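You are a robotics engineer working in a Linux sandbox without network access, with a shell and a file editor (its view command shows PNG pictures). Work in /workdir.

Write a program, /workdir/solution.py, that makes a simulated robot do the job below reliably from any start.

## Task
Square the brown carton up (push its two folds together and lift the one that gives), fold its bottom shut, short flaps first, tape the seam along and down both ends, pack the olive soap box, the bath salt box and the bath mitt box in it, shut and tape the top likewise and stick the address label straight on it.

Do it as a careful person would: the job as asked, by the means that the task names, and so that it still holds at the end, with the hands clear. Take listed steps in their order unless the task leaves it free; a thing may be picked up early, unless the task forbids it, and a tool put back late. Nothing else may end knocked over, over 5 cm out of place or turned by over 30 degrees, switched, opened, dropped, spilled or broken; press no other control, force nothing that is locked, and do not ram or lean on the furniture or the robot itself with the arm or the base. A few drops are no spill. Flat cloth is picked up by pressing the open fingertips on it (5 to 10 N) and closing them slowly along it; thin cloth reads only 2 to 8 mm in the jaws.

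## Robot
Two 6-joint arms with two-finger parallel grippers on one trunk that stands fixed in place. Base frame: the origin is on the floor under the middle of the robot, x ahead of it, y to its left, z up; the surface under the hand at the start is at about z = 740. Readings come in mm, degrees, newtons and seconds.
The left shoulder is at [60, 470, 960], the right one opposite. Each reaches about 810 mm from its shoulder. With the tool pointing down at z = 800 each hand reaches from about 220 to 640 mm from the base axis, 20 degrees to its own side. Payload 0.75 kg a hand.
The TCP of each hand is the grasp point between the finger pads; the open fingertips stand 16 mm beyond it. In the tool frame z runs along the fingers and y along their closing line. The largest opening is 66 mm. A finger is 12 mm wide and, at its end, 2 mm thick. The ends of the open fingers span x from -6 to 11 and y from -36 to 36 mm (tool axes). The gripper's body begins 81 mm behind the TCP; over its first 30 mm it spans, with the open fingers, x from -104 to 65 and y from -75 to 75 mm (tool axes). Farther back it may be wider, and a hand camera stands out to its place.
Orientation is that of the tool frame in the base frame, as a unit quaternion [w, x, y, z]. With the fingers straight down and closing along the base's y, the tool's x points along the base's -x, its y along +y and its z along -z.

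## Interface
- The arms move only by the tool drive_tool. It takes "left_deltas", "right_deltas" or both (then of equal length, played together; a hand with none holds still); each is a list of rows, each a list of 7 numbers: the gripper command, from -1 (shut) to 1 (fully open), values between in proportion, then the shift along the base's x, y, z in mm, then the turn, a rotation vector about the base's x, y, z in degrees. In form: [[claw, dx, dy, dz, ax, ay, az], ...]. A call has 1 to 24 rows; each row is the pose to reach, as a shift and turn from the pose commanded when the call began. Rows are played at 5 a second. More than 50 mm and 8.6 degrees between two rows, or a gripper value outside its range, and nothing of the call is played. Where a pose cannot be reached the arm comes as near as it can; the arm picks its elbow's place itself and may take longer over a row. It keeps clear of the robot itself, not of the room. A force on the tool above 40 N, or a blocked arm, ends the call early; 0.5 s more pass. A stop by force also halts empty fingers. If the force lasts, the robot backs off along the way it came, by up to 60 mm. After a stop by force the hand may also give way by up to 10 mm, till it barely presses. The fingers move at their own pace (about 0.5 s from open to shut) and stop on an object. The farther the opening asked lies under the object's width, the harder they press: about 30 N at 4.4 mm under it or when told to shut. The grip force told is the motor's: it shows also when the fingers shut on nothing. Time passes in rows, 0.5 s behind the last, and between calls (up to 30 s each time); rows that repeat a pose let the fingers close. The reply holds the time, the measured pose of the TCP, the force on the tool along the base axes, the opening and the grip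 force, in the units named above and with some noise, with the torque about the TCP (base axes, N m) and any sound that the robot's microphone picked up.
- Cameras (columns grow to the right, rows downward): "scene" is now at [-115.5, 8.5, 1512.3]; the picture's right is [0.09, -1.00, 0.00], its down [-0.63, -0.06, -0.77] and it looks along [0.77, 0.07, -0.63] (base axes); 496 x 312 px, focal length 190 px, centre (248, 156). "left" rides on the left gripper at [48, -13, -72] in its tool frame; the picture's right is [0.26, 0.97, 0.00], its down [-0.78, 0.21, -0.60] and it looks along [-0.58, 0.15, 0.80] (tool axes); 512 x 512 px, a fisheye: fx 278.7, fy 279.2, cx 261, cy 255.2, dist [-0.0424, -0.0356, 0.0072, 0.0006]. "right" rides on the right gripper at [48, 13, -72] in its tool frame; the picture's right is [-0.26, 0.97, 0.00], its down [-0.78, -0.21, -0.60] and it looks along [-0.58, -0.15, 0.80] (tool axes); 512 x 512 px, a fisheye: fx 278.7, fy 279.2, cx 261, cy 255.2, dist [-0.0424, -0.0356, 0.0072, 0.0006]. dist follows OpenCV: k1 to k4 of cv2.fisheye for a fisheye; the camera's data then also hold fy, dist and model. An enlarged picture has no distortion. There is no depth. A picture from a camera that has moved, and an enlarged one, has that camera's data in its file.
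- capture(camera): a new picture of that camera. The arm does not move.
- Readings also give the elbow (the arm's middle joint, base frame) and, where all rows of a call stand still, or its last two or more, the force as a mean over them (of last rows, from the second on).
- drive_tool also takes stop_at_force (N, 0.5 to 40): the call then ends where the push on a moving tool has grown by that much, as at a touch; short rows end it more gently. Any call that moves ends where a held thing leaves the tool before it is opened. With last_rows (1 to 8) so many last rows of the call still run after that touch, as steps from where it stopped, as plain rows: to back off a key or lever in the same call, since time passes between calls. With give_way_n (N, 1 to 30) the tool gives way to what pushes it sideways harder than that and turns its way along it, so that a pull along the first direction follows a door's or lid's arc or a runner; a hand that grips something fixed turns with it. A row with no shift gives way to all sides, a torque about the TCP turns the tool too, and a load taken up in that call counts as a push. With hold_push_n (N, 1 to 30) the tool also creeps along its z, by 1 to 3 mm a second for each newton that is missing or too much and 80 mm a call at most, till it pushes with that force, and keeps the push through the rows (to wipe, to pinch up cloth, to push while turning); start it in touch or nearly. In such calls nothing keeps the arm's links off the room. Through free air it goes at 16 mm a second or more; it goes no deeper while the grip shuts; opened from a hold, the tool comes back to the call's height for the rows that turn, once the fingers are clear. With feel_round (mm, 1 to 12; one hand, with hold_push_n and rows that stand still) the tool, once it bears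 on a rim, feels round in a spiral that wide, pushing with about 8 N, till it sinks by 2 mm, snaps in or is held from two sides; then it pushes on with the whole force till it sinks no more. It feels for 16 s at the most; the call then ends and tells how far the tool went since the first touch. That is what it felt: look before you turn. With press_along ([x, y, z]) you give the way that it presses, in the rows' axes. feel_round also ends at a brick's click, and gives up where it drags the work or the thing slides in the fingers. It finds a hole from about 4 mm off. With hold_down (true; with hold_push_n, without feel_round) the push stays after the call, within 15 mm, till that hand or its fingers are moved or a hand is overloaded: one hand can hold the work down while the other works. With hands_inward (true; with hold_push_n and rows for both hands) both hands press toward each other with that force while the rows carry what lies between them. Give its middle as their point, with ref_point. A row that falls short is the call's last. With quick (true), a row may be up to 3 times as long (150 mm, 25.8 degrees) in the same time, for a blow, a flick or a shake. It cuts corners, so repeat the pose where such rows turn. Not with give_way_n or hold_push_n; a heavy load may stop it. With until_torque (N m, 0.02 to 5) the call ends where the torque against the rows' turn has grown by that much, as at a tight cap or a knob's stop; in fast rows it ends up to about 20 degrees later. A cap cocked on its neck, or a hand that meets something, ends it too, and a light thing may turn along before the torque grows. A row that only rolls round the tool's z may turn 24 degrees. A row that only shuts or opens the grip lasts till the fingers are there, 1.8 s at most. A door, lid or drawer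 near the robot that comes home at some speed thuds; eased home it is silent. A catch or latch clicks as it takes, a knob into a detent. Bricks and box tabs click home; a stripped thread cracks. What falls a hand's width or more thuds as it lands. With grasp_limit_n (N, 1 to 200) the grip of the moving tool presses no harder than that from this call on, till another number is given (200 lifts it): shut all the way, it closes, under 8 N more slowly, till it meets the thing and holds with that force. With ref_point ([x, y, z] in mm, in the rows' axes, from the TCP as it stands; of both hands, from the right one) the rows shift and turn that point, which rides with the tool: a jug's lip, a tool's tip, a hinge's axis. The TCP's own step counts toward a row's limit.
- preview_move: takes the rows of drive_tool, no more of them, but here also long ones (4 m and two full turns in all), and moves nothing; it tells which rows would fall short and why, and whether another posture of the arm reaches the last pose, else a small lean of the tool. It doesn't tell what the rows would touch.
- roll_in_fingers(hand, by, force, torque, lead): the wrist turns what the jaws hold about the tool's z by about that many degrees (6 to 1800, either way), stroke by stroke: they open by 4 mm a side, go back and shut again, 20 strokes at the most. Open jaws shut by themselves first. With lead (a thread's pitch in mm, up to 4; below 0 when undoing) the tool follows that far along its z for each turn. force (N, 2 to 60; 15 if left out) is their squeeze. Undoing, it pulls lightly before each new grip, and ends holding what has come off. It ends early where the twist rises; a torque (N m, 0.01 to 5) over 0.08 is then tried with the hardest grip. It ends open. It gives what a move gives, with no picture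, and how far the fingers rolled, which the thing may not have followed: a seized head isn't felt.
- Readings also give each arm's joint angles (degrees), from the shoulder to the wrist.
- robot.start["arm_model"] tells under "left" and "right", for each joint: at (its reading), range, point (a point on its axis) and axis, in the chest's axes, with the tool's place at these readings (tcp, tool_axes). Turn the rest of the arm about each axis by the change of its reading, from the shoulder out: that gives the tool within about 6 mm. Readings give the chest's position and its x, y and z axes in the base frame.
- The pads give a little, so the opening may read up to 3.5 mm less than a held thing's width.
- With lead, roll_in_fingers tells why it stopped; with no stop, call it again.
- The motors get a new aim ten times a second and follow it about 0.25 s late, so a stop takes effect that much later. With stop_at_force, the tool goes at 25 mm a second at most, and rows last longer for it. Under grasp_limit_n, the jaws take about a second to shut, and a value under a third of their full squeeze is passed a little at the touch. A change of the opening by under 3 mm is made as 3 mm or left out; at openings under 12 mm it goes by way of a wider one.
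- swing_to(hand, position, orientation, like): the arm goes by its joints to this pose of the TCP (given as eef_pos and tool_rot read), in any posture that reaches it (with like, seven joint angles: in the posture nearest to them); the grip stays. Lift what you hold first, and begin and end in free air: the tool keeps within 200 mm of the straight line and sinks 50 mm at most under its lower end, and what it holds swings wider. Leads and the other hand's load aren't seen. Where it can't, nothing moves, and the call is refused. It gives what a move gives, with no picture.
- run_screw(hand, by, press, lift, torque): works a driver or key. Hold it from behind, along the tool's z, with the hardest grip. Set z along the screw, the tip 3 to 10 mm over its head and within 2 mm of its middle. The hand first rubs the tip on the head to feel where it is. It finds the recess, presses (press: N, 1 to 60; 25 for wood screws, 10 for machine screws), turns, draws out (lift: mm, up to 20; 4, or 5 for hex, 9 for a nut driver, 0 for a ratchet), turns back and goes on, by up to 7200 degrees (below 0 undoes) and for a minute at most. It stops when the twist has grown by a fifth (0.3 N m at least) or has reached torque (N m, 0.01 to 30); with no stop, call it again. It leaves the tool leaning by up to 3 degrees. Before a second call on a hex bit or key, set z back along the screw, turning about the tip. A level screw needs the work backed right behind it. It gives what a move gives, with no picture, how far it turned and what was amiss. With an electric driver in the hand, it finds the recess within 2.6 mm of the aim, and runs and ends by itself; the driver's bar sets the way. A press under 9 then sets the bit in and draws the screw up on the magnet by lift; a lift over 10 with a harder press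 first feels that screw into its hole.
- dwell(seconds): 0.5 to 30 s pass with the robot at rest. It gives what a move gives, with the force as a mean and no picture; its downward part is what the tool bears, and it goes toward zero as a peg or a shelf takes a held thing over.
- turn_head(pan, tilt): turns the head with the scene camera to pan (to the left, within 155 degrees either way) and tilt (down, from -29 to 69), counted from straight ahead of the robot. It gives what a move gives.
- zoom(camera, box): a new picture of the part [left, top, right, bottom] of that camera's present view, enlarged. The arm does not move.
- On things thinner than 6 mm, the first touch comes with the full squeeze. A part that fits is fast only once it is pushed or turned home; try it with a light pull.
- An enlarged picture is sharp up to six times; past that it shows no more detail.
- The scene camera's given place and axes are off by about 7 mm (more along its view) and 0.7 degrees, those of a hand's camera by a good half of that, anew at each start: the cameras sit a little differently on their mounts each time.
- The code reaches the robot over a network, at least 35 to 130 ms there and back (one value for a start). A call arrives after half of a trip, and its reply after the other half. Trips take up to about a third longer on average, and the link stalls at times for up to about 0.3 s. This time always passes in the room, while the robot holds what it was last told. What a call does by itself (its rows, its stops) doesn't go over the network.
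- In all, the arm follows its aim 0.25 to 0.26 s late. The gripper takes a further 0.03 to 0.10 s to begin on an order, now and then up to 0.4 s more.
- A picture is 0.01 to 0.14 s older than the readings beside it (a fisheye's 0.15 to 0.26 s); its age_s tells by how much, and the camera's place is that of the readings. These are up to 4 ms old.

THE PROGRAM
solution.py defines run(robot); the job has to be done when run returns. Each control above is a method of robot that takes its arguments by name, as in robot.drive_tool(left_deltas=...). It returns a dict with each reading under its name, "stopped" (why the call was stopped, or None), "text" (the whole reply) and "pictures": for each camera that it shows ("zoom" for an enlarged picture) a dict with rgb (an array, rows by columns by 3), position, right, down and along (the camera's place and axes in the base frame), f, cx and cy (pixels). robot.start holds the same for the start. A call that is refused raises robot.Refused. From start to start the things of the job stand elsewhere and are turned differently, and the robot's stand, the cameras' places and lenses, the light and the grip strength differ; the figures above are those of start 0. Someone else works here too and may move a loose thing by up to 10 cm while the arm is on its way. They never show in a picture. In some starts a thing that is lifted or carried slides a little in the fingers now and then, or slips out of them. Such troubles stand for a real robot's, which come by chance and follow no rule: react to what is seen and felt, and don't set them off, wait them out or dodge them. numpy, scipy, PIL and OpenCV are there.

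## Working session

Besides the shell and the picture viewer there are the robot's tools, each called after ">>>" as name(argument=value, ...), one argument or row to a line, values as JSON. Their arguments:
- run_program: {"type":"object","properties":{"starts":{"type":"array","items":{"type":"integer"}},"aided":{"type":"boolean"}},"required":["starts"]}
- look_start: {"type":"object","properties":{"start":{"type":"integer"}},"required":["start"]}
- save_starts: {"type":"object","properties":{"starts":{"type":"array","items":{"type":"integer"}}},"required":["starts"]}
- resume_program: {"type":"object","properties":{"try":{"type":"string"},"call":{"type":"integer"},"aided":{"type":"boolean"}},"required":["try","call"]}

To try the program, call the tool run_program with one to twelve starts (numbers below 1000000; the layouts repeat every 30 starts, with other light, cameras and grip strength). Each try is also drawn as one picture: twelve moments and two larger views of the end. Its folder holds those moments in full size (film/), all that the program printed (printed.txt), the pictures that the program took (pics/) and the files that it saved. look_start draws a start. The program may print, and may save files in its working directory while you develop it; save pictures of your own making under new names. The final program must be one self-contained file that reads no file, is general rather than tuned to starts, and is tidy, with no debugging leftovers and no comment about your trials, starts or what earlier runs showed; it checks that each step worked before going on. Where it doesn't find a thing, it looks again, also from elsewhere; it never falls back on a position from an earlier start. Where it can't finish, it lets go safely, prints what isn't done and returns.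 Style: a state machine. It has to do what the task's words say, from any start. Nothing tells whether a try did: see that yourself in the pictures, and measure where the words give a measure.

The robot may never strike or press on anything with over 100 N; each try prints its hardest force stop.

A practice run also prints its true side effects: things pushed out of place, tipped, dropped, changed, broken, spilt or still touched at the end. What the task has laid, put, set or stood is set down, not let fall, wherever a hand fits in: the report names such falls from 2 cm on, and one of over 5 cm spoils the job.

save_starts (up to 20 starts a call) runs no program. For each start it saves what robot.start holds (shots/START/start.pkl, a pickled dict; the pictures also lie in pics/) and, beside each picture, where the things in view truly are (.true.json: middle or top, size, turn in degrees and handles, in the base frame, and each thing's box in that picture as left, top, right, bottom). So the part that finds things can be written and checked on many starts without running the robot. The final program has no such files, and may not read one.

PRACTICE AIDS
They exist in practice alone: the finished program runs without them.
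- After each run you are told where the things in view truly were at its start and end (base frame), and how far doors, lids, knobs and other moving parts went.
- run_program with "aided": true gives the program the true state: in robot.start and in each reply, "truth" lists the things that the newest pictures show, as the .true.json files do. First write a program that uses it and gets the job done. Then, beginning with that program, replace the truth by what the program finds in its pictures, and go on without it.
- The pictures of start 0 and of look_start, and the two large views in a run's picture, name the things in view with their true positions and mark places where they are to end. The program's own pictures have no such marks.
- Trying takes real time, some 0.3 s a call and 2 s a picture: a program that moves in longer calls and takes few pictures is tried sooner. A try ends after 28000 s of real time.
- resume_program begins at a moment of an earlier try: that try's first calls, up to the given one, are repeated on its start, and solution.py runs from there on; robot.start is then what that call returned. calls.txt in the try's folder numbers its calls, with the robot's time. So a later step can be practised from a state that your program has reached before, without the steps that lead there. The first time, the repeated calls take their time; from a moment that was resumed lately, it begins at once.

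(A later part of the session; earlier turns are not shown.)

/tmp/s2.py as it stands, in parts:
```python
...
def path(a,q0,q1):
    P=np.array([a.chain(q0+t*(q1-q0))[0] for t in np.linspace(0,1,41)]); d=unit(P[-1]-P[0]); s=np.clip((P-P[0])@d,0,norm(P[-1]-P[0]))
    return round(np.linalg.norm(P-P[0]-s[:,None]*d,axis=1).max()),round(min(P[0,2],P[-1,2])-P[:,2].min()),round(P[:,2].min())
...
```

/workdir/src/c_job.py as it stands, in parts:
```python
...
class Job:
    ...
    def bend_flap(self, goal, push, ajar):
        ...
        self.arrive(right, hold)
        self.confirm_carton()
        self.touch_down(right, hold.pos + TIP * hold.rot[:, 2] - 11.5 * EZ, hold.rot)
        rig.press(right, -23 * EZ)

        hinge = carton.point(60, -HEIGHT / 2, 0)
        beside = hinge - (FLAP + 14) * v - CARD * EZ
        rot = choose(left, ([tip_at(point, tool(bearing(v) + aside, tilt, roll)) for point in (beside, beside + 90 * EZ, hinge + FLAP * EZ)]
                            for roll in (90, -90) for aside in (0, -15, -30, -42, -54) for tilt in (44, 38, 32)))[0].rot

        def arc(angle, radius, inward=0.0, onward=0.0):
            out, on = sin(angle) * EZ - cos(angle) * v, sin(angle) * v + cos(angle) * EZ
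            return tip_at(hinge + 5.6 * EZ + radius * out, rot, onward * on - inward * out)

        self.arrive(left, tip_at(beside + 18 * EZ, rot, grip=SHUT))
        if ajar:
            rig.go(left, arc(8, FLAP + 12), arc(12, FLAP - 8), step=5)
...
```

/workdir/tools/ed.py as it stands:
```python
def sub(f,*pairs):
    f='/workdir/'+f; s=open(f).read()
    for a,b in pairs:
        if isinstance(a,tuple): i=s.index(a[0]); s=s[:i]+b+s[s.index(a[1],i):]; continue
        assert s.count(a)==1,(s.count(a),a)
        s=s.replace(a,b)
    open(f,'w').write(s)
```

```bash
cd /workdir && cat src/b_model.py
```

```text
# ---------------------------------------------------------------- the things

LENGTH, WIDTH, HEIGHT, FLAP, CARD = 200.0, 140.0, 96.0, 70.0, 3.5
SEAM = LENGTH + 2 * CARD
FRONT, RIGHT_WALL, BACK, LEFT_WALL = range(4)
BOTTOM, TOP = -1, 1
BACK_BOTTOM = (BACK, BOTTOM)
WORK_HEADING = 150.0


@dataclass
class Carton:
    """Origin: middle of the front wall's inner face. Axes: along it, bottom to top, and inward."""
    origin: np.ndarray
    axes: np.ndarray
    shear: float = 2.0
    flaps: dict = field(default_factory=lambda: {(w, e): 0.0 for w in range(4) for e in (BOTTOM, TOP)})

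    def point(self, u, v, w):
        return self.origin + self.axes @ vec(u, v, w)

    @property
    def middle(self):
        return self.point(WIDTH / 2 * cos(self.shear), 0, WIDTH / 2 * sin(self.shear))

    @property
    def lying(self):
        return abs(self.axes[2, 2]) > 0.5

    def wall_frame(self, wall):
        """Middle of a wall's inner face, the vector along it and its outward normal."""
        long, short = self.axes @ vec(LENGTH, 0, 0), self.axes @ vec(cos(self.shear), 0, sin(self.shear)) * WIDTH
        along, across = ((long, -short), (short, long), (-long, short), (-short, -long))[wall]
        return self.middle + across / 2, along, np.cross(self.axes[:, 1], unit(along))

    def flap_frame(self, flap):
        """Middle of a flap's hinge, the vector along it, the way to its free edge and its outward normal."""
        middle, along, normal = self.wall_frame(flap[0])
        axial, angle = flap[1] * self.axes[:, 1], self.flaps[flap]
        facing = normal * cos(angle) + axial * sin(angle)
        hinge = middle + axial * (HEIGHT / 2 - flap[0] % 2 * CARD) + CARD / 2 * (normal - facing)
        return hinge, along, axial * cos(angle) - normal * sin(angle), facing

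    def panels(self):
        """Corners of the inner faces of all walls and flaps, and their outward normals."""
        short = WIDTH * vec(cos(self.shear), 0, sin(self.shear))
        starts = np.array([-LENGTH / 2 * EX, LENGTH / 2 * EX, LENGTH / 2 * EX + short, short - LENGTH / 2 * EX])
        ends = starts[[1, 2, 3, 0]]
        outward = (ends - starts)[:, ::-1] * (1, 0, -1) / vec(LENGTH, WIDTH, LENGTH, WIDTH)[:, None]
        half = (HEIGHT / 2 - vec(0, CARD, 0, CARD))[:, None] * EY
        faces, normals = [[starts - half, ends - half, ends + half, starts + half]], [outward]
        for end in (BOTTOM, TOP):
            angles = np.radians([[self.flaps[wall, end]] for wall in range(4)])
            normals.append(outward * np.cos(angles) + end * EY * np.sin(angles))
            out = FLAP * (end * EY * np.cos(angles) - outward * np.sin(angles))
            hinge = end * half + CARD / 2 * (outward - normals[-1])
            faces.append([starts + hinge, ends + hinge, ends + hinge + out, starts + hinge + out])
        return self.origin + np.hstack(faces).swapaxes(0, 1) @ self.axes.T, np.vstack(normals) @ self.axes.T

    def with_flaps(self, angles):
        return replace(self, flaps={**self.flaps, **angles})

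    def moved(self, spot, angle):
        """The same carton, slid to spot and turned by angle."""
        spin = turn(EZ, angle)
        return replace(self, origin=np.append(spot[:2], self.middle[2]) + spin @ (self.origin - self.middle), axes=spin @ self.axes)

    def is_near(self, other, distance, angle):
        return norm(self.middle - other.middle) < distance and norm(turn_between(self.axes, other.axes)) < angle

    def standing(self, spot, direction, bottom_up):
        u, v = -heading(direction), -EZ if bottom_up else EZ
        moved = replace(self, origin=np.zeros(3), axes=np.column_stack([u, v, np.cross(u, v)]))
        height = HEIGHT / 2 + (FLAP + 1 if bottom_up else CARD / 2)
        return replace(moved, origin=vec(spot[0], spot[1], TABLE + height) - moved.middle)


@dataclass(frozen=True)
class BoxKind:
    """Its length, thickness and height; its place along the carton; the hand's tilts that fit in there."""
    name: str
    colour: str
    size: tuple
    slot: float
    tilts: tuple


BOARD = (180, 220, 8)
BOX_FACES = np.array([(1, 3, 7, 5), (0, 1, 3, 2), (4, 5, 7, 6), (0, 1, 5, 4), (2, 3, 7, 6)])
BOXES = (BoxKind("olive soap box", "green", (85, 36, 56), -2, ((3, 0), (6, 3), (8, 6))),
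         BoxKind("bath salt box", "pink", (70, 42, 66), 48, ((3, 10), (5, 15), (8, 20))),
         BoxKind("bath mitt box", "blue", (100, 30, 62), -50, ((3, -10), (3, -5), (3, 0), (8, 0))))


@dataclass
class Box:
    kind: BoxKind
    top: np.ndarray
    yaw: float

    @property
    def corners(self):
        signs = np.array([(i, j, k) for i in (-0.5, 0.5) for j in (-0.5, 0.5) for k in (-1, 0)])
        return self.top + signs * self.kind.size @ turn(EZ, self.yaw).T


LABEL_LENGTH, LABEL_WIDTH, LABEL_PINCH, FEEDER_Z = 90.0, 60.0, 13.0, TABLE + 75


@dataclass
class Label:
    """Along points from the end that is pinched to the other one."""
    middle: np.ndarray
    along: np.ndarray

    @property
    def corners(self):
        across = np.cross(EZ, self.along)
        return np.array([self.middle + (i * LABEL_LENGTH * self.along + j * LABEL_WIDTH * across) / 2
                         for i, j in ((-1, -1), (1, -1), (1, 1), (-1, 1))])

    def pinched(self, grasp):
        pitch, aside, roll = grasp
        rot = tool(bearing(self.along), 90 - pitch, roll)
        return tip_at(self.middle - (LABEL_LENGTH / 2 - LABEL_PINCH) * self.along, turn(rot[:, 1] * np.sign(rot[2, 1]), aside) @ rot)


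GUN_WEIGHT, ROLLER_RADIUS, HANDLE, GUN_TILT, GUN_LYING_Z = 5.0, 12.5, 22.0, 30.0, TABLE + 29
ROLLER, GUN_MASS_CENTRE, GUN_GRASP = vec(137, -51, 0), vec(15, -5, 0), vec(-54, -18, -21)
GUN_NOSE, ROLL, ROLL_RADIUS = vec(144, -58, -29), vec(35, 8, 0), 52.5


def cylinder(middle, radius, half_length):
    return np.array([middle + radius * heading(a) + end * half_length * EZ for a in range(0, 360, 18) for end in (-1, 1)])


HANDLE_SHAPE = np.array([(x + math.copysign(dx, x + 94), -18 + y * dy, z * dz) for x in (-152, -28) for y in (-1, 1) for z in (-1, 1)
                         for dx, dy, dz in ((3, 8, 12), (0, 11, 12), (0, 8, 15))])
NECK_SHAPE = np.array(list(itertools.product((-48, -29), (-28, -8), (-25, -14))))
HUB_SHAPE, ROLL_SHAPE = cylinder(ROLL + 25 * EZ, 37, 0.5), cylinder(ROLL, ROLL_RADIUS, 24)
ROLLER_FRONT = np.array([ROLLER + ROLLER_RADIUS * heading(angle) + z * EZ for angle in (-110, -90, -70, -50) for z in (-24, 24)])


@dataclass
class Gun:
    """Axes: from handle to nose, from roller to blade, and upward as it lies. Once held, also the tool's pose in these."""
    origin: np.ndarray
    axes: np.ndarray
    hand_pos: np.ndarray = None
    hand_rot: np.ndarray = None
    pivot: float = 0.0

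    def aim(self, roller, axes, force=(0, 0, 0), borne=1.0):
        """Aim that carries the gun with its roller at a point, where it exerts force."""
        lever = axes @ (ROLLER - self.hand_pos)
        load = wrench(borne * GUN_WEIGHT * EZ, axes @ (GUN_MASS_CENTRE - self.hand_pos)) + wrench(np.asarray(force, float), lever)
        return Aim(roller - lever, axes @ self.hand_rot, SHUT, load)

    def hanging(self, roller, run, lean, force=(0, 0, 0)):
        """The same with the nose down and the handle leaning ahead along run. A turn in the jaws is made good only in part."""
        nose, up = -sin(lean) * run - cos(lean) * EZ, np.cross(EZ, run)
        return self.aim(roller, np.column_stack([nose, np.cross(up, nose), up]) @ turn(EY, 0.3 * self.pivot), force)

    def pose(self, pos, rot):
        """Origin and axes of the gun that a hand in this pose holds."""
        axes = rot @ self.hand_rot.T
        return pos - axes @ self.hand_pos, axes

    def roller(self, hand):
        origin, axes = self.pose(hand.pos, hand.rot)
        return origin + axes @ ROLLER

    def slipped(self, angle, slide=(0, 0, 0)):
        """The same gun, turned in the jaws about their closing line and slid between them."""
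        return replace(self, hand_pos=self.hand_pos - slide, hand_rot=turn(EY, -angle) @ self.hand_rot, pivot=self.pivot + angle)

    def tipped(self, angle, height=0.0):
        """Aim with the gun tipped up on its nose, where it lies: so its weight does not twist it in the jaws."""
        axes = turn(EZ, -0.65 * angle) @ turn(self.axes @ heading(55), angle) @ self.axes
        nose = self.origin + self.axes @ GUN_NOSE + height * EZ
        return self.aim(nose + axes @ (ROLLER - GUN_NOSE), axes, (0, 0, 0 if height else -2))


def outline(middle, yaw, size):
    """Points round a level rectangle."""
    steps = np.linspace(-0.5, 0.5, 15)
    edges = np.array([point for end in (-0.5, 0.5) for step in steps for point in ((end, step), (step, end))])
    return middle + (edges * size[:2]) @ turn(EZ, yaw)[:, :2].T


@dataclass
class Lane:
    """The free part of the table: x of its front and back, the least x for pinning a flap, and what bounds it on either side."""
    front: float
    back: float
    pin: float
    gun: Gun
    boxes: list

    @property
    def gun_side(self):
        return (self.gun.origin + self.gun.axes @ ROLL)[1] + ROLL_RADIUS

    @property
    def box_side(self):
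        return min(box.corners[:, 1].min() for box in self.boxes)

    @property
    def board(self):
        """Points round the board that the boxes stand on."""
        return outline(np.mean([box.top for box in self.boxes], axis=0), self.boxes[0].yaw, BOARD)

    @property
    def nearest(self):
        """Least x of a lying carton's middle that leaves room for a hand in front of it."""
        return max(self.front + 142, self.pin + 114)

    def room(self, aims):
        """How near to the boxes and the tape gun a hand's body comes at these aims."""
        points = np.vstack([aim.pos + HAND_CORNERS @ aim.rot.T for aim in aims])
        gaps = [np.abs((points - box.top) @ turn(EZ, box.yaw)) - vec(*box.kind.size[:2], 0) / 2 for box in self.boxes]
        for gap, box in zip(gaps, self.boxes):
            gap[:, 2] = points[:, 2] - box.top[2]
        local = (points - self.gun.origin) @ self.gun.axes
        gaps += [np.abs(local - (-94, -18, 0)) - (59, 11, 15),
                 np.column_stack([np.hypot(*(local - ROLL)[:, :2].T) - ROLL_RADIUS, local[:, 2] - 29])]
        return min(gap.max(axis=1).min() for gap in gaps)

    def flat_place(self, carton):
        """Where the flat carton lies free, with room for a finger beside its right fold; None if it does so now."""
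        gun = self.gun
        roll = gun.origin + (ROLL + ROLL_RADIUS * np.array([heading(a) for a in range(0, 360, 10)])) @ gun.axes.T
        handle = outline(gun.origin + gun.axes @ vec(-94, -18, 0), bearing(gun.axes[:, 0]), (118, 22))
        things = np.vstack([self.board, roll, handle])

        def cost(place):
            x, y, yaw = place
            local = (things - (x, y, 0)) @ turn(EZ, yaw)
            beyond = np.abs(local[:, :2] - (WIDTH / 2, 0)) - ((LENGTH + WIDTH) / 2, HEIGHT / 2 + FLAP)
            finger = np.hypot(local[:, 0] - LENGTH / 2 - WIDTH - 18, local[:, 1] + 34).min()
            far = x + HEIGHT / 2 + FLAP + max(-100 * cos(yaw), 240 * cos(yaw))
            lacking = vec(14 - beyond.max(axis=1).min(), 42 - finger, far + 8 - self.back, self.nearest - x - 60 * cos(yaw))
            return np.sum(np.maximum(lacking, 0) ** 2 * (1, 1, 6, 1)) + ((x - self.nearest) / 4) ** 2 + ((yaw + 90) / 1.5) ** 2 + ((y - 40) / 25) ** 2

        x, y, yaw = min(itertools.product(range(410, 496, 6), range(-60, 280, 6), (-98, -94, -90, -86, -82)), key=cost)
        if cost((*carton.origin[:2], bearing(carton.axes[:, 0]))) > cost((x, y, yaw)) + 45:
            return Carton(vec(x, y, TABLE + CARD), turn(EZ, yaw))

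    def squaring_place(self):
        low, high = self.gun_side + 205, self.box_side - 215
        x = min(self.nearest, self.back - 124)
        return vec(x, np.clip(0, low, high) if low < high else (low + high) / 2, TABLE + CARD)

    def standing_place(self, wish, leftmost):
        """A spot for the standing carton and the heading of its seam."""
        x = max(360, self.front + 86)
        y = max(min(wish - (x - 360) / 2, leftmost), self.gun.origin[1] + 192)
        return vec(x, y, TABLE), WORK_HEADING + 0.06 * max(y, 0)

    def taping_place(self):
        return self.standing_place(-5, self.box_side - 220)

    def turning_places(self):
        spot, _ = self.taping_place()
        changes = sorted(itertools.product((0, 15, 30, -15), (0, -12, 12, -24, 24, -36), (0, 9, -9, 18)), key=norm)
        return [(vec(max(spot[0], 385) + dx, spot[1] + dy, TABLE), 162.0 + angle) for dx, dy, angle in changes]

    def packing_place(self):
        return self.standing_place(25, self.board[:, 1].min() - 122)
```

```bash
cd /workdir && python3 - <<'E'
import sys; sys.path.insert(0,'tools')
from ed import sub
sub('src/c_job.py',("for aside in (0, -15, -30, -42, -54) for tilt in (44, 38, 32)","for aside in (0, -15, -30, -42, -54, -66, -80) for tilt in (44, 38, 32)"))
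E
V=1 python3 tools/dry2.py 5 | grep -v "^\[" | head -60; cat tools/dry2.py | head -150
```

```text
== calibrate @0
== survey @24
== slide_flat @24
   near C>leaf -4 tip (428,196,740) pt (546,196,740)
!! slide_flat C>leaf-4
== slide_flat @35
   near C>leaf -4 tip (428,196,740) pt (546,196,740)
!! slide_flat C>leaf-4
== raise_flap @35
   near C>leaf -4 tip (428,196,740) pt (546,196,740)
!! raise_flap C>leaf-4
== raise_flap @52
   near C>leaf -4 tip (428,196,740) pt (546,196,740)
!! raise_flap C>leaf-4
== open_carton @52
offset [-0. -0. -0.  0.  0.  0.]
   l (284,34,846) (80,34,96,-59,57,27) gap 0 0 None
   l (286,34,779) (78,41,95,-55,50,27) gap -13 -13 None
   l (276,34,989) (79,20,85,-42,71,2) gap 141 141 None
   l (285,34,846) (79,33,96,-55,56,23) gap 5 5 None
   l (286,34,780) (76,40,95,-51,48,23) gap -11 -11 None
   l (276,34,990) (78,20,84,-38,71,-1) gap 146 146 None
   l (285,36,846) (79,29,105,-67,47,26) gap 1 1 None
   l (286,36,779) (76,37,104,-66,39,28) gap -12 -12 None
   l (276,36,989) (78,14,94,-42,59,-6) gap 141 141 None
   l (284,34,846) (80,33,98,-59,57,-152) gap 0 0 None
   l (286,34,779) (77,40,97,-56,49,-152) gap -13 -13 None
   l (276,34,989) (79,19,87,-42,71,-178) gap 141 141 None
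   l (285,34,846) (79,32,98,-56,56,-156) gap 5 5 None
   l (286,34,780) (76,39,97,-52,48,-156) gap -11 -11 None
   l (276,34,990) (77,19,86,-38,71,179) gap 146 146 None
   l (285,36,846) (78,29,106,-68,46,-153) gap 2 2 None
   l (286,36,779) (76,36,105,-67,38,-151) gap -11 -11 None
   l (276,36,989) (77,13,96,-42,59,175) gap 141 141 None
   l (286,34,847) (78,32,97,-52,55,-160) gap 10 10 None
   l (287,34,780) (75,39,96,-48,47,-161) gap -8 -8 None
   l (277,34,990) (76,19,85,-35,71,176) gap 151 151 None
   l (286,34,847) (78,32,95,-51,55,20) gap 10 10 None
   l (287,34,780) (75,40,94,-47,48,19) gap -8 -8 None
   l (277,34,990) (77,20,83,-35,72,-4) gap 151 151 None
!! open carton: the work is out of the left arm's reach
   near C>leaf -4 tip (428,196,740) pt (546,196,740)
!! open_carton C>leaf-4
== recover @52
"""kinematic dry run of the src/ program over starts: dry2.py start.. (U=state to stop at, V=1 to print the log)"""
import sys,os,pickle,glob,json; sys.path.insert(0,'/workdir')
import tempfile; os.chdir(tempfile.mkdtemp())
from dev import *
import dev
class Fake:
    class Refused(Exception): pass
    def __init__(s,st): s.start=st; s.rig=None
    def __getattr__(s,n):
        def f(**k):
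            for key in ('left_deltas','right_deltas'):
                p=np.zeros(7)
                for r in k.get(key,[]):
                    if norm(np.array(r[1:4])-p[1:4])>50 or norm(turn_between(turn_by(p[4:]),turn_by(r[4:])))>8.6: log('!! ROW TOO LONG',key,np.round(np.array(r)-p,1))
                    p=np.array(r)
            r=dict(s.start,text='rip',stopped=None,truth=[]); r['pictures']=dict(s.start['pictures'],zoom=s.start['pictures']['scene']); return r
        return f
orig=Arm.read; cur=[]
def read(a,reply):
    if a.aim is None: return orig(a,reply)
    a.pos,a.rot,a.joints=a.aim.pos,a.aim.rot,a.planned; a.width=(a.aim.grip+1)*33 if a.aim.grip>-1 else (20 if a.side=='right' and a.pos[1]<-150 and a.pos[2]<800 else 3.0)
    if cur and 'box' in cur[0].state and a.aim.grip==-1: a.width=(cur[0].boxes_left or BOXES)[0].size[1]-1
    a.reading=(*a.as_sent(a.planned),a.planned-a.offset)
    a.worst=min(getattr(a,'worst',99),np.minimum(a.planned-JOINT_LOW,JOINT_HIGH-a.planned).min())
Arm.read=read
def td(j,arm,point,rot,table=0): j.rig.go(arm,tip_at(point,rot)); return point[2]
Job.touch_down=td
class DryEye(Eye):
    def carton(s,prior,*f): return replace(prior,shear=90) if prior.shear>80 else prior
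    def face(s,p): pass
    def nearest(s,prior,*f): return prior,999
    def glimpse(s,prior,*f): return prior
    def is_taped(s,*a): return True
    def still_shows(s,*a): return False
    def stuck_label(s,p): return p
    def held_gun(s,g,a): return g.slipped(float(os.environ.get('PIV',0))-g.pivot)
    def is_raised(s,c,f): return c.flaps[f]<-20
    def sight_hand(s,a): pass
    def calibrate(s):
        if not s.error.any():
            s.error+=1; r=np.random.default_rng(st_no+1000*int(os.environ.get('SEED',0)))
            for a in s.rig.arms: a.offset=r.normal(size=6)*OFFSET_SPREAD*float(os.environ.get('OFF',0))
        return [20,20]
    def flat_carton(s):
        T=s.robot.truth; yaw=T['brown carton inside']['yaw']; c=vec(*T['brown carton back wall']['centre'])-140*heading(yaw); return Carton(vec(*c[:2],TABLE+CARD),turn(EZ,yaw))
    def gun(s): t=s.robot.truth['red tape gun']; return Gun(vec(*t['centre']),turn(EZ,t['yaw']))
    def box(s,kind): t=s.robot.truth[kind.name]; return Box(kind,vec(*t['centre'][:2],t['foot_top_z'][1]),t['yaw'])
    def label(s,**k): t=s.robot.truth['address label']; return Label(vec(*t['centre']),heading(t['yaw']+90))
    def lane(s,p): return Lane(EDGE[st_no],{5:545,11:595}.get(st_no,EDGE[st_no]+425),p,s.gun(),[s.box(k) for k in BOXES])
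Tap.last=None
M.note=M.note_box=M.note_label=M.note_gun=lambda *a:None
def grid(x,y,z): return np.array([(a,b,c) for a in x for b in y for c in z],float)
L=np.linspace
from functools import lru_cache
from scipy.spatial.distance import cdist
def hand_points(arm,aim): return aim.pos+hand_local((aim.grip+1)*16.5 if aim.grip>-1 else 0,arm.sign)@aim.rot.T
@lru_cache(None)
def hand_local(h,sg):
    P=[grid((-6-t*20,6+t*24),(-h-2-t*32,-h,h,h+2+t*32),(-97*t,)) for t in L(0,1,7)]
    P+=[grid(L(-28,28,5),L(-66,66,13),(-97,-116,-135)),grid(L(-104,-55,3),(-22,0,22),(-97,-145)),grid((38,65),(0,26*sg),(-80,-105)),grid((-35,0,35),(-35,0,35),(-160,-190,-216))]
    return np.vstack(P)+(0,0,TIP)
GUNP=np.vstack([[ROLL+52.5*heading(a)+z*EZ for a in range(0,360,20) for z in(-26,26)],grid(L(-153,-35,5),(-29,-7),(-15,15)),grid((125,150),(-63,-25),(-29,26))])
def boxdist(P,c,size,yaw):
    q=np.abs((P-c)@turn(EZ,yaw))-np.asarray(size)/2; return np.min(np.linalg.norm(np.maximum(q,0),axis=1)+np.minimum(q.max(1),0))
def obstacles(j):
    T=j.rig.robot.truth; o={}
    for k in BOXES:
        if k in j.boxes_left: t=T[k.name]; o[k.name[-8:-4]]=lambda P,t=t:boxdist(P,vec(*t['centre']),t['size'],t['yaw'])
    g=T['red tape gun']; G=turn(EZ,g['yaw']); gc=vec(*g['centre'])
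    def gun(P):
        Q=(P-gc)@G; r=np.maximum(np.hypot(*(Q-ROLL)[:,:2].T)-52.5,np.abs(Q[:,2])-29).min()
        return min(r,boxdist(Q,vec(-94,-18,0),(118,22,30),0),boxdist(Q,vec(120,-35,0),(60,56,58),0))
    o['gun']=gun; l=T['address label']; o['feed']=lambda P:boxdist(P,vec(*l['centre'][:2],777)+38*heading(l['yaw']+90),(120,118,75),l['yaw'])
    f=[t for k,t in T.items() if t.get('size',[0])[0]==420]; f=f[0] if f else dict(centre=(j.lane.back+96 if j.lane else 800,0,0),yaw=-90,size=(900,))
    def leaf(P):
        Q=(P-vec(*f['centre'][:2],740))@turn(EZ,f['yaw']+90); return np.maximum.reduce([(-96+Q[:,2]*0.364-Q[:,0])*0.94,np.abs(Q[:,1])-f['size'][0]/2,Q[:,2]-265]).min()
    o['leaf']=leaf; return o
def check(tag,P,skip=()):
    for k,f in obstacles(cur[0]).items():
        if k not in skip:
            key=tag+'>'+k; d=f(P); low[key]=min(low.get(key,999),d)
            if d<6 and os.environ.get('V'): log('   near',key,round(d),'tip',ii(P[:4].mean(0)),'pt',ii(min(P,key=lambda p:f(p[None]))))
def carton_points(c):
    P=[]
    for w in range(4):
        m,a,n=c.wall_frame(w); P+=[m+a*i+c.axes[:,1]*k+n*CARD for i in L(-.5,.5,9) for k in L(-48,48,4)]
        for e in (BOTTOM,TOP):
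            h,a,o,n=c.flap_frame((w,e)); P+=[h+a*i+o*k+n*CARD for i in L(-.5,.5,9) for k in (35,70)]
    return np.array(P)
adv=Arm.advance; low={}
def advance(a,aim,q=None):
    r=adv(a,aim,q); k=a.side[0]; low[k]=min(low.get(k,999),a.planned[2]); low['gap']=min(low.get('gap',999),trunk_gap(aim))
    if cur:
        j=cur[0]; held=k=='r' and j.gun is not None and ('tape' in j.state or 'gun' in j.state)
        P=hand_points(a,aim); check(k,P,['gun']*held+['feed']*(j.state=='take_label')+([(j.boxes_left or BOXES)[0].name[-8:-4]] if 'box' in j.state else []))
        low[k+'>table']=min(low.get(k+'>table',999),P[28+28:,2].min()-740)
        o=j.left if k=='r' else j.right
        if norm(o.aim.pos-aim.pos)<300: low['hands']=min(low.get('hands',999),cdist(P,hand_points(o,o.aim)).min())
        if held and j.gun.hand_pos is not None and aim.grip==-1:
            G=aim.rot@j.gun.hand_rot.T; Q=aim.pos+(GUNP-j.gun.hand_pos)@G.T; check('G',Q,['gun'])
            if 'gun' in j.state: low['G>carton']=min(low.get('G>carton',999),cdist(Q,j.cp).min())
        if j.state in('fold_short_flaps','hand_over') and k=='r':
            for fl in j.long_flaps:
                h,al,o,n=j.carton.with_flaps({fl:min(j.carton.flaps[fl],0)}).flap_frame(fl); Q=np.abs((P-h-35*o-CARD/2*n)@np.array([unit(al),o,n]).T)-(100,35,CARD/2)
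                low[k+'>long']=min(low.get(k+'>long',999),np.min(np.linalg.norm(np.maximum(Q,0),axis=1)+np.minimum(Q.max(1),0)))
        if 'gun' in j.state and k=='r': low['r>carton']=min(low.get('r>carton',999),cdist(P,j.cp).min())
    return r
Arm.advance=advance
swg=Rig.swing
def swing(rig,arm,aim,flex_sign=1):
    q0=arm.planned; swg(rig,arm,aim,flex_sign); q1=arm.planned; j=cur[0]
    if j.carton is None: return
    C=carton_points(j.carton); ds=[]
    for t in L(0,1,25):
        p,r,ax,pts=arm.chain(q0+t*(q1-q0)); P=hand_points(arm,Aim(p,r,arm.aim.grip))
        F=np.array([pts[2]+k*(pts[3]-pts[2]) for k in L(0,1,10)])
        ds.append(min(cdist(P,C).min(),cdist(F,C).min()-40))
        if 0<t<1: check('S'+arm.side[0],P)
    k='S'+arm.side[0]+('p' if norm(arm.aim.pos-PARKED[arm.side])<30 else 'h')+'>C'
    if min(ds)<min(30,ds[0]-2,ds[-1]-2): low[k+f'({min(ds):.0f}@{np.argmin(ds)})']=0
Rig.swing=swing
stp=Job.step
def step(j):
    cur[:]=[j]; low.clear(); name=j.state; j.cp=carton_points(j.carton) if j.carton else None; stp(j)
    if name not in('survey','calibrate'): check('C',carton_points(j.carton))
    if name=='square': check('C',carton_points(replace(j.carton,shear=135)))
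    bad=[f'{k}{v:.0f}' for k,v in low.items() if v<(3 if k=='gap' else 7 if len(k)>1 else 55 if k=='r' and ('gun' in name or 'tape' in name) else 48)]
    if bad: log('!!',name,*bad)
Job.step=step
ch=M.choose
def choose(arm,routes,**k):
    routes=list(routes)
    try: return ch(arm,routes,**k)
    except Trouble:
        log('offset',arm.offset)
        for r in routes[:int(os.environ.get('NR',8))]:
            why(arm,r[:1]+r[1:][-int(os.environ.get("NL",2)):])
        raise
M.choose=choose
for st_no in map(int,sys.argv[1:]):
    open('log.txt','w').close()
    st=pickle.load(open(f'/workdir/shots/{st_no}/start.pkl','rb')); st['truth']=json.load(open(f'/workdir/shots/{st_no}/all.json'))
    job=go(Fake(st),eye=DryEye,until=os.environ.get('U'),most=0)
    Z=open('log.txt').read().strip().split('\n')
    if os.environ.get('V'): print('\n'.join(Z))
    else: print(st_no,[l for l in Z if l.startswith('==')][-1],*[l[2:200]+';' for l in Z if l.startswith(('!!',os.environ.get('P','!!')))][:12])
```

```bash
cd /workdir && sed -n 480,1135p src/c_job.py | cut -c1-200 | sed -n 1,400p
```

```text
        hinge, _, out, normal = bent.flap_frame(flap)
        force = crease_force(angle - self.carton.flaps[flap], radius)
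        corner = 5 * abs(rot[:, 0] @ normal) + 2 * abs(rot[:, 1] @ normal)
        return tip_at(hinge + radius * out + (CARD + corner) * normal + shift, rot, -force * normal, SHUT)

    @property
    def seam(self):
        """Middle of the shut flaps' outside, the way that the tape runs, and the way across it to the far flap."""
        u = self.carton.axes[:, 0]
        run = u * np.sign(u @ heading(WORK_HEADING))
        return self.carton.middle + (HEIGHT + CARD) / 2 * EZ, run, np.cross(run, EZ)

    @property
    def long_flaps(self):
        return (FRONT, self.end), (BACK, self.end)

    @property
    def short_flaps(self):
        return (LEFT_WALL, self.end), (RIGHT_WALL, self.end)

    def flap_toward(self, direction):
        return max(((wall, self.end) for wall in range(4)), key=lambda flap: self.carton.wall_frame(flap[0])[2] @ direction)

    def short_fold(self, flap, goal, radii, leans, sideways, roll):
        """The hand turns sideways less as it goes down, to keep its body off the near flap's corner."""
        inward = -self.carton.wall_frame(flap[0])[2]
        return [self.on_flap(flap, angle, np.interp(angle, (30, 70, 95), radii), rolled(rot, roll), -6 * self.seam[2])
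                for angle in np.linspace(-16, goal, 12)
                for rot in [tool_leaning(inward, np.interp(angle, (-10, 35, 70), leans), np.interp(angle, (-16, 60), sideways))]]

    def fold_short_flaps(self):
        """Both at once, so that the pushes cancel."""
        rig, left, right = self.rig, self.left, self.right
        _, run, _ = self.seam
        pushes = (self.short_fold(self.flap_toward(-run), 106, (54, 39, 26), leans, (sideways - 7, sideways), -90)
                  for sideways in range(-14, -39, -2) for leans in ((42, 56, 62), (30, 54, 62)))
        routes = {left: choose(left, (self.short_fold(self.flap_toward(run), 116, (54, 48, 46), (32, 32, 24), (sideways, sideways), roll)
                                      for roll in (180, 195, 210) for sideways in (0, -8, -16))),
                  right: choose(right, (route for route in pushes if self.lane.room(route) > 4), easy=48)}
        for arm, route in routes.items():
            self.hover(arm, route[0], 70)
        self.confirm_carton()
        rig.move({arm: route[0] for arm, route in routes.items()})
        rig.move({arm: route[1:6] for arm, route in routes.items()}, step=7)
        print("  short", right.lag @ run, -left.lag @ run)
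        if (right.lag - left.lag) @ run > 35:
            rig.move({arm: [route[0], Aim(route[0].pos + 50 * EZ)] for arm, route in routes.items()}, step=12)
            self.stand_back(self.carton)
            return "spread_long_flaps"
        rig.move({arm: route[6:] for arm, route in routes.items()}, step=7)
        print("  shortz", right.lag[2], left.lag[2])
        note(self, "shorts")
        if not -20 < right.lag[2] < 10:
            raise Trouble("a short flap has not come down")
        self.carton = self.eye.glimpse(self.carton.with_flaps(dict.fromkeys(self.short_flaps, 110.0)))
        return "hand_over"

    def spread_long_flaps(self):
        """A long flap that leans inward bars the short ones: bend both outward."""
        rig, (_, _, across) = self.rig, self.seam
        flaps = {self.left: self.flap_toward(across), self.right: self.flap_toward(-across)}

        def route(flap, lean, sideways):
            rest, inward = min(self.carton.flaps[flap], 0), -self.carton.wall_frame(flap[0])[2]
            rot = rolled(tool_leaning(inward, lean, sideways), -90)

            def beside(angle, push, height):
                hinge, _, out, _ = self.carton.with_flaps({flap: angle}).flap_frame(flap)
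                return tip_at(hinge + FLAP * out + (9 + lean / 3) * inward + height * EZ, rot, -push * inward, SHUT)

            return [beside(rest + 14, 0, 25), beside(rest + 14, 0, -14), beside(rest, 0, -14), beside(rest - 17, 3, -14),
                    beside(rest + 6, 0, -14), beside(rest + 6, 0, 45)]

        routes = {arm: choose(arm, (route(flap, lean, sideways) for lean in (15, 22, 29) for sideways in (0, 10, 20, -10))) for arm, flap in flaps.items()}
        for arm, aims in routes.items():
            self.arrive(arm, aims[0], 50)
        rig.settle(*rig.arms, tolerance=2)
        rig.move({arm: aims[1:4] for arm, aims in routes.items()}, step=5, pause=2)
        note(self, "spread")
        rig.move({arm: aims[4:] for arm, aims in routes.items()}, step=12)
        self.stand_back(self.carton.with_flaps({flap: min(self.carton.flaps[flap], -3.0) for flap in self.long_flaps}))
        return "place_carton"

    def hand_over(self):
        """The open left hand takes both short flaps over, with a finger on each."""
        rig, left, right = self.rig, self.left, self.right
        _, run, _ = self.seam
        near, far = self.flap_toward(run), self.flap_toward(-run)

        def holding(lean):
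            top, run, across = self.seam
            rot = rolled(tool_leaning(-run, lean, -4), 180)
            low = top + 36 * across - 5 * run - 19 * EZ
            return [tip_at(low + 23 * run + 70 * EZ, rot, grip=OPEN), tip_at(low + 23 * run + 4 * EZ, rot), tip_at(low, rot)]

        hold = choose(left, (holding(lean) for lean in (10, 13, 16, 19, 22, 26)), beside=(right, right.planned))
        rig.go(right, Aim(load=wrench(-9.5 * EZ)))
        rig.relax(left)
        note(self, "folded")
        rig.go(left, Aim(left.aim.pos + 55 * EZ + 10 * run), hold[0], step=14)
        before, self.carton = self.carton, self.eye.glimpse(self.carton.with_flaps({near: 68.0}))
        hold = [replace(aim, pos=aim.pos + self.carton.middle - before.middle) for aim in hold]
        rig.go(left, hold[0])
        rig.settle(left, tolerance=2)
        rig.go(left, *hold[1:], step=8)
        note(self, "over")
        rig.relax(right)
        self.withdraw(right, 75, 85)
        note(self, "held")
        self.carton = self.eye.glimpse(self.carton.with_flaps({near: 104.0, far: 96.0}))
        return "fold_near_flap"

    def fold_near_flap(self):
        """The right fingertips press on the flap's edge, which keeps the carton on its feet, and lead it round."""
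        rig, left, right = self.rig, self.left, self.right
        top, run, across = self.seam
        flap = self.flap_toward(-across)
        rest = self.carton.flaps[flap]
        outward = (6, 9, 2, -3, 13)[(self.attempt - 1) % 5]

        def pose(angle, sideways, aside, clear=0.0):
            hinge, _, out, normal = self.carton.with_flaps({flap: angle}).flap_frame(flap)
            rot = rolled(tool_leaning(across, np.interp(angle, (0, 45, 80), (15, 25, 42)), sideways), -90)
            radius, squeeze = np.interp(angle, (45, 80), (FLAP + 1, 46)), np.interp(angle, (45, 70), (5, 0))
            point = hinge + (radius + clear) * out + np.interp(angle, (0, 45, 60), (outward, 4, 7)) * normal - aside * run
            force = -squeeze * out - crease_force(angle - rest, radius) * normal
            return tip_at(point, rot, force * (clear == 0), SHUT)

        fold = choose(right, ([pose(rest, sideways, aside, 16), pose(rest, sideways, aside, 0.1),
                               *(pose(angle, sideways, aside) for angle in np.linspace(rest, 89, 10))]
                              for aside in (55, 65, 75, 85) for sideways in (20, 28, 12, 36)), beside=(left, left.planned))
        self.arrive(right, fold[0], 60)
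        rig.settle(right)
        rig.go(right, *fold[1:3], step=5, pause=1)
        print("  edge", right.lag)
        on_edge = right.lag[2] < 3
        if on_edge:
            rig.go(right, *fold[3:7], step=5)
            print("  half", right.lag)
        if not on_edge or right.lag[2] > 5.5:
            rig.go(right, replace(fold[0], pos=np.append(right.pos[:2], fold[0].pos[2] + 10)), Aim(fold[0].pos + 40 * EZ), step=12)
            self.carton = self.eye.glimpse(self.carton, flap)
            return "fold_near_flap"
        if right.lag[2] < -10:
            rig.go(right, *fold[5:1:-1], fold[0], step=8)
            raise Trouble("the long flap is caught on a short one")
        rig.go(right, *fold[7:], step=5, pause=1)
        rig.press(right, -15 * EZ)
        print("  near", right.tip[2] - top[2])
        if abs(right.tip[2] - top[2] - 3) > 10:
            raise Trouble("the long flap has not come down")
        self.carton = self.carton.with_flaps({flap: 88.0, **dict.fromkeys(self.short_flaps, 90.0)})
        if not is_parked(left):
            self.withdraw(left, 80, 50)
            self.park(left)
        self.carton = self.eye.glimpse(self.carton, self.flap_toward(across))
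        return "fold_far_flap"

    def fold_far_flap(self):
        """The right hand holds the carton by the shut flap while the left one pushes the last flap over."""
        rig, left, right = self.rig, self.left, self.right
        _, run, across = self.seam
        flap = self.flap_toward(across)
        rest = self.carton.flaps[flap]

        def pose(angle, sideways, shift):
            rot = rolled(tool_leaning(-across, np.interp(angle, (-50, 30), (78, 45)), sideways), -90)
            return self.on_flap(flap, angle, np.interp(angle, (0, 60), (60, 52)), rot, shift * run)

        fold = choose(left, ([pose(angle, sideways, shift) for angle in (rest - 18, *np.linspace(rest, 89, 12))]
                                      for shift in (-15, 10, 35) for sideways in (15, 25, 35)), beside=(right, right.planned))
        self.arrive(left, replace(fold[0], pos=fold[0].pos - 45 * fold[0].rot[:, 2]), 90)
        rig.go(left, fold[0])
        braced = [Aim(load=right.aim.load - wrench(0.5 * (aim.load[:3] @ across) * across)) for aim in fold]
        rig.move({left: fold[1:], right: braced[1:]}, step=6, pause=2)
        for force in (11, 15, 19):
            rig.go(left, tip_at(fold[-1].pos + TIP * fold[-1].rot[:, 2], fold[-1].rot, -force * EZ), pause=2)
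            if left.lag[2] > -5:
                break
        note(self, "shut")
        rig.wait(8)
        rig.relax(left, right)
        rig.move({arm: Aim(arm.aim.pos + 25 * EZ - 70 * arm.aim.rot[:, 2]) for arm in rig.arms}, step=14)
        self.stand_back(self.carton.with_flaps(dict.fromkeys(self.long_flaps, 50.0)), *self.long_flaps)
        if min(self.carton.flaps[flap] for flap in self.long_flaps) < LEAST_FOLD:
            raise Trouble("a long flap is not folded")
        return "take_gun"

    # ------------------------------------------------------------ taping

    def take_gun(self):
        rig, right = self.rig, self.right
        self.tick(f"fold the {END_NAMES[self.end]} shut")
        self.review = "review_taping"
        self.gun = gun = self.eye.gun()
        if norm(gun.origin - self.lane.gun.origin) > 40:
            self.lane.gun = gun
        self.roller_trim = np.zeros(3)
        grasp = tip_at(gun.origin + gun.axes @ GUN_GRASP, gun.axes @ tool(0, GUN_TILT, 180), grip=jaws(50))
        self.arrive(right, replace(grasp, pos=grasp.pos - 55 * grasp.rot[:, 2]), 70)
        rig.settle(right, tolerance=1.5)
        seen = self.eye.gun()
        if norm(seen.origin - gun.origin) > 12:
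            raise Trouble("the tape gun is not where it was")
        rig.go(right, grasp, step=10)
        rig.grip(right, SHUT)
        if not 16 < right.width < 26:
            raise Trouble("the tape gun's handle is not between the fingers")
        self.held = "gun", [right]
        gun.hand_pos, gun.hand_rot = gun.axes.T @ (right.pos - gun.origin), gun.axes.T @ right.rot
        rig.go(right, *(gun.tipped(angle) for angle in np.linspace(5, 65, 7)), step=14, swivel=5)
        rig.go(right, gun.tipped(65, 25), self.gun_lifted(), step=20)
        rig.go(right, self.gun_ready())
        self.follow_gun()
        if abs(self.gun.pivot) > MOST_PIVOT + max(self.attempt - 3, 0) or self.gun.hand_pos[2] - gun.hand_pos[2] > 13:
            raise Trouble("the tape gun has slipped in the jaws")
        return "hold_flaps"

    def follow_gun(self):
        """See how the gun sits in the jaws, and reckon with that from now on; returns how far off the roller was."""
        note_gun(self)
        before, self.gun = self.gun, self.eye.held_gun(self.gun, self.right)
        return norm(before.roller(self.right) - self.gun.roller(self.right))

    def clear_gun(self):
        """Lift the gun off the carton, wherever it is there, and bring it back before the first end."""
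        rig, right = self.rig, self.right
        top, run, _ = self.seam
        along = (self.gun.roller(right) - top) @ run + SEAM / 2
        self.roller_trim = np.zeros(3)
        if along > SEAM - 20:
            rig.go(right, self.roller_at(SEAM + 60, 0, 30), self.roller_at(SEAM + 60, 60, 0), step=10)
        if along > -5:
            rig.go(right, self.roller_at(min(along, SEAM - 60), 60, -20), step=12)
        if along > -45:
            rig.go(right, self.gun_ready(), step=20)

    def gun_lifted(self):
        aim = self.gun.tipped(65, 110)
        homeward = unit((self.right.shoulder - aim.pos) * (1, 1, 0))
        return choose(self.right, ([replace(aim, pos=aim.pos + inward * homeward)] for inward in (0, 15, 30, 45)), easy=64)[0]

    def hold_flaps(self):
        """The left hand presses both long flaps flat, with a finger on each."""
        rig, left = self.rig, self.left
        top, run, across = self.seam
        spot = top + 45 * run + 2 * across
        above, flat = choose(left, ([tip_at(spot + 75 * EZ, rot, grip=OPEN), tip_at(spot + 2 * EZ, rot, -12 * EZ)]
                                             for lean in (30, 24, 36) for roll in (0, 180)
                                             for rot in [rolled(tool_leaning(-run, lean, closing=across), roll)]))
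        self.arrive(left, above, 50)
        rig.settle(left, tolerance=2)
        self.confirm_carton()
        rig.go(left, flat, step=9, pause=2)
        self.carton = self.eye.glimpse(self.carton.with_flaps(dict.fromkeys(self.long_flaps, 90.0)))
        return "tape_first_end"

    def roller_at(self, along, height, lean, onward=0.0, down=0.0):
        """Aim with the roller's axle along the seam from its first end and above it, pushing onward and down."""
        top, run, _ = self.seam
        return self.gun.hanging(top + (along - SEAM / 2) * run + height * EZ + self.roller_trim, run, lean, onward * run - down * EZ)

    @property
    def roller_lag(self):
        return self.gun.roller(self.right.aim) - self.gun.roller(self.right)

    def gun_ready(self):
        ready = self.roller_at(-60, 25, 5)
        return replace(ready, pos=ready.pos - 30 * self.seam[2])

    def stick_on_wall(self, along, heights, lean, push):
        """Roll a short way on an end wall, harder each time, till tape is heard to come off; returns that push, or None."""
        rig, right, at = self.rig, self.right, self.roller_at
        for harder in np.sign(push) * vec(0, 2, 4):
            rips = rig.rips
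            rig.go(right, at(along, heights[0], lean), at(along, heights[0], lean, push + harder), step=5, pause=2)
            rig.go(right, at(along, heights[1], lean, push + harder), step=3)
            if rig.rips > rips:
                return push + harder
            rig.go(right, *(at(along - 18 * np.sign(push), height, lean) for height in heights[::-1]), step=10)

    def tape_first_end(self):
        """Press the tape on the end wall, roll it up the wall and lead it over the edge."""
        rig, right, at = self.rig, self.right, self.roller_at
        wall, above = -ROLLER_RADIUS, ROLLER_RADIUS + 13
        self.roller_trim = -WALL_DRIFT * self.seam[2]
        rig.go(right, at(wall - 30, -TAPE_END, 3), step=12)
        rig.settle(right, tolerance=2)
        push = self.stick_on_wall(wall, (-TAPE_END, -24), 3, 6)
        if not push:
            raise Trouble("the tape does not stick")
        rig.go(right, at(wall, -3, 3, push), step=3)
        landing = 16 + 4 * min(self.attempt, 3)
        rig.go(right, at(wall, 7, 3, 2), at(wall + 2, above, 0), at(landing, above, -3), step=5, pause=1)
        self.follow_gun()
        if (self.roller_lag - self.roller_trim) @ self.seam[1] > 10:
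            rig.go(right, at(landing - 10, above + 8, -3), step=5, pause=1)
        for _ in range(2):
            for _ in range(2):
                rig.go(right, at(landing, above, -3), step=5, pause=1)
                miss = self.roller_lag - self.roller_trim
                print("  miss", miss)
                if norm(miss) < 4:
                    break
                self.roller_trim = np.clip(self.roller_trim + miss, -15, 15)
            rig.go(right, at(landing, ROLLER_RADIUS, -3), at(landing, ROLLER_RADIUS, -3, 1.5, TAPE_PRESS), step=4.5, pause=2)
            if self.follow_gun() < 10:
                break
        print("  landed", (self.roller_lag - self.roller_trim) @ self.seam[1], rig.rips)
        sunk = self.roller_lag[2] - self.roller_trim[2]
        print("  sunk", sunk)
        if sunk > 12:
            rig.go(right, at(wall - 30, 0, 0), step=10)
            raise Trouble("the roller has not come onto the flaps")
        self.roller_trim[2] = np.clip(-sunk, -8, 8)
        rig.go(right, at(85, ROLLER_RADIUS, -8, 1, TAPE_PRESS), step=4.5)
        note_gun(self)
        return "tape_seam"

    def tape_seam(self):
        """The left hand makes way and the roller runs on. Under both loads the upturned carton would sway on its flaps."""
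        rig, left, right, at = self.rig, self.left, self.right, self.roller_at
        top, run, across = self.seam
        rig.relax(left)
        rig.shift(left, 20 * EZ - 50 * left.aim.rot[:, 2], step=10)
        spot = top + 48 * across - 5 * run
        above, flat = choose(left, ([tip_at(spot + 25 * EZ, rot, grip=OPEN), tip_at(spot + 3 * EZ, rot, -12 * EZ)]
                                    for lean in (60, 55, 50) for sideways in (0, 10, 20)
                                    for rot in [rolled(tool_leaning(-across, lean, sideways), 90)]))
        rig.go(left, Aim(left.aim.pos + 60 * across + 20 * run), replace(above, pos=above.pos + 40 * across), above)
        rig.settle(left, tolerance=2)
        for along in np.arange(SEAM - 50, SEAM + 5, 6):
            rig.go(right, at(along, ROLLER_RADIUS, -8, 1, TAPE_PRESS), step=4, pause=1)
            if along - (self.roller_lag - self.roller_trim) @ run + PRYING * max(right.width - HANDLE, 0) > SEAM - 24:
                break
        note_gun(self)
        rig.go(left, replace(flat, load=NO_LOAD), step=6)
        rig.move({left: flat, right: at(SEAM - 18, ROLLER_RADIUS + 2, -8)}, pause=2)
        self.roller_trim = -WALL_DRIFT * across
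        self.follow_gun()
        self.carton = self.eye.glimpse(self.carton)
        return "tape_last_end"

    def tape_last_end(self):
        """Lead the tape over the edge and roll it down the end wall."""
        rig, right, at = self.rig, self.right, self.roller_at
        wall = SEAM + ROLLER_RADIUS + 6
        lean = max((67, 64, 61, 58), key=lambda lean: min(right.least_bend([at(wall + 18, -5, lean), at(wall + 18, -24, lean), at(wall, -52, lean, -7)]), 58))
        rig.go(right, at(wall, ROLLER_RADIUS + 2, -5), at(wall + 14, 8, 30), at(wall + 18, -5, lean), step=10, swivel=4)
        rig.go(right, at(wall + 18, -22, lean), step=4)
        if push := self.stick_on_wall(wall, (-22, -40), lean, -7):
            rig.go(right, at(wall, -54, lean, push), step=2.5, pause=1)
        note_gun(self)
        return "cut_tape"

    def cut_tape(self):
        rig, right, at = self.rig, self.right, self.roller_at
        wall = SEAM + ROLLER_RADIUS
        rig.go(right, at(wall + 28, -TAPE_END - 5, 54), at(wall + 45, -TAPE_END, 30), at(wall + 50, 60, 0), step=10)
        rig.go(right, at(SEAM - 60, 60, -20), self.gun_ready(), step=20)
        self.follow_gun()
        return "return_gun"

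    def lay_gun_down(self):
        """Where it lay at first. With its nose on the table, the gun is turned back in the jaws."""
        rig, right = self.rig, self.right
        self.gun = gun = replace(self.gun, origin=self.lane.gun.origin, axes=self.lane.gun.axes)
        rig.go(right, self.gun_lifted(), step=20)
        rig.go(right, gun.tipped(65, 25), gun.tipped(65), step=10)
        rig.go(right, *(gun.slipped(gun.pivot * (angle / 65 - 1)).tipped(angle) for angle in np.linspace(60, 0, 7)), step=12, swivel=5)
        rig.relax(right)
        rig.grip(right, jaws(50))
        self.held = None
        rig.shift(right, -60 * right.aim.rot[:, 2], step=14)
        rig.shift(right, 60 * EZ)

    def return_gun(self):
        self.rig.relax(self.left)
        self.rig.shift(self.left, 40 * EZ - 50 * self.left.aim.rot[:, 2], step=14)
        self.lay_gun_down()
        self.stand_back(self.carton)
        return "check_tape"

    def check_tape(self):
        """The seam and the near end are judged by sight; the far end, which is hidden, was judged by ear."""
        task = f"tape the {END_NAMES[self.end]}"
        if not self.eye.is_taped(*self.seam):
            if self.attempt < 4:
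                return "review_taping"
            self.doubtful.append(task)
        self.tick(task)
        self.review = "review_turn" if self.end == BOTTOM else "take_label"
        return "turn_over" if self.end == BOTTOM else "take_label"

    # ------------------------------------------------------------ packing

    def turn_over(self):
        """Both hands squeeze the long walls near the open end, lift the carton and roll it over between them."""
        rig, carton = self.rig, self.carton
        _, run, across = self.seam
```

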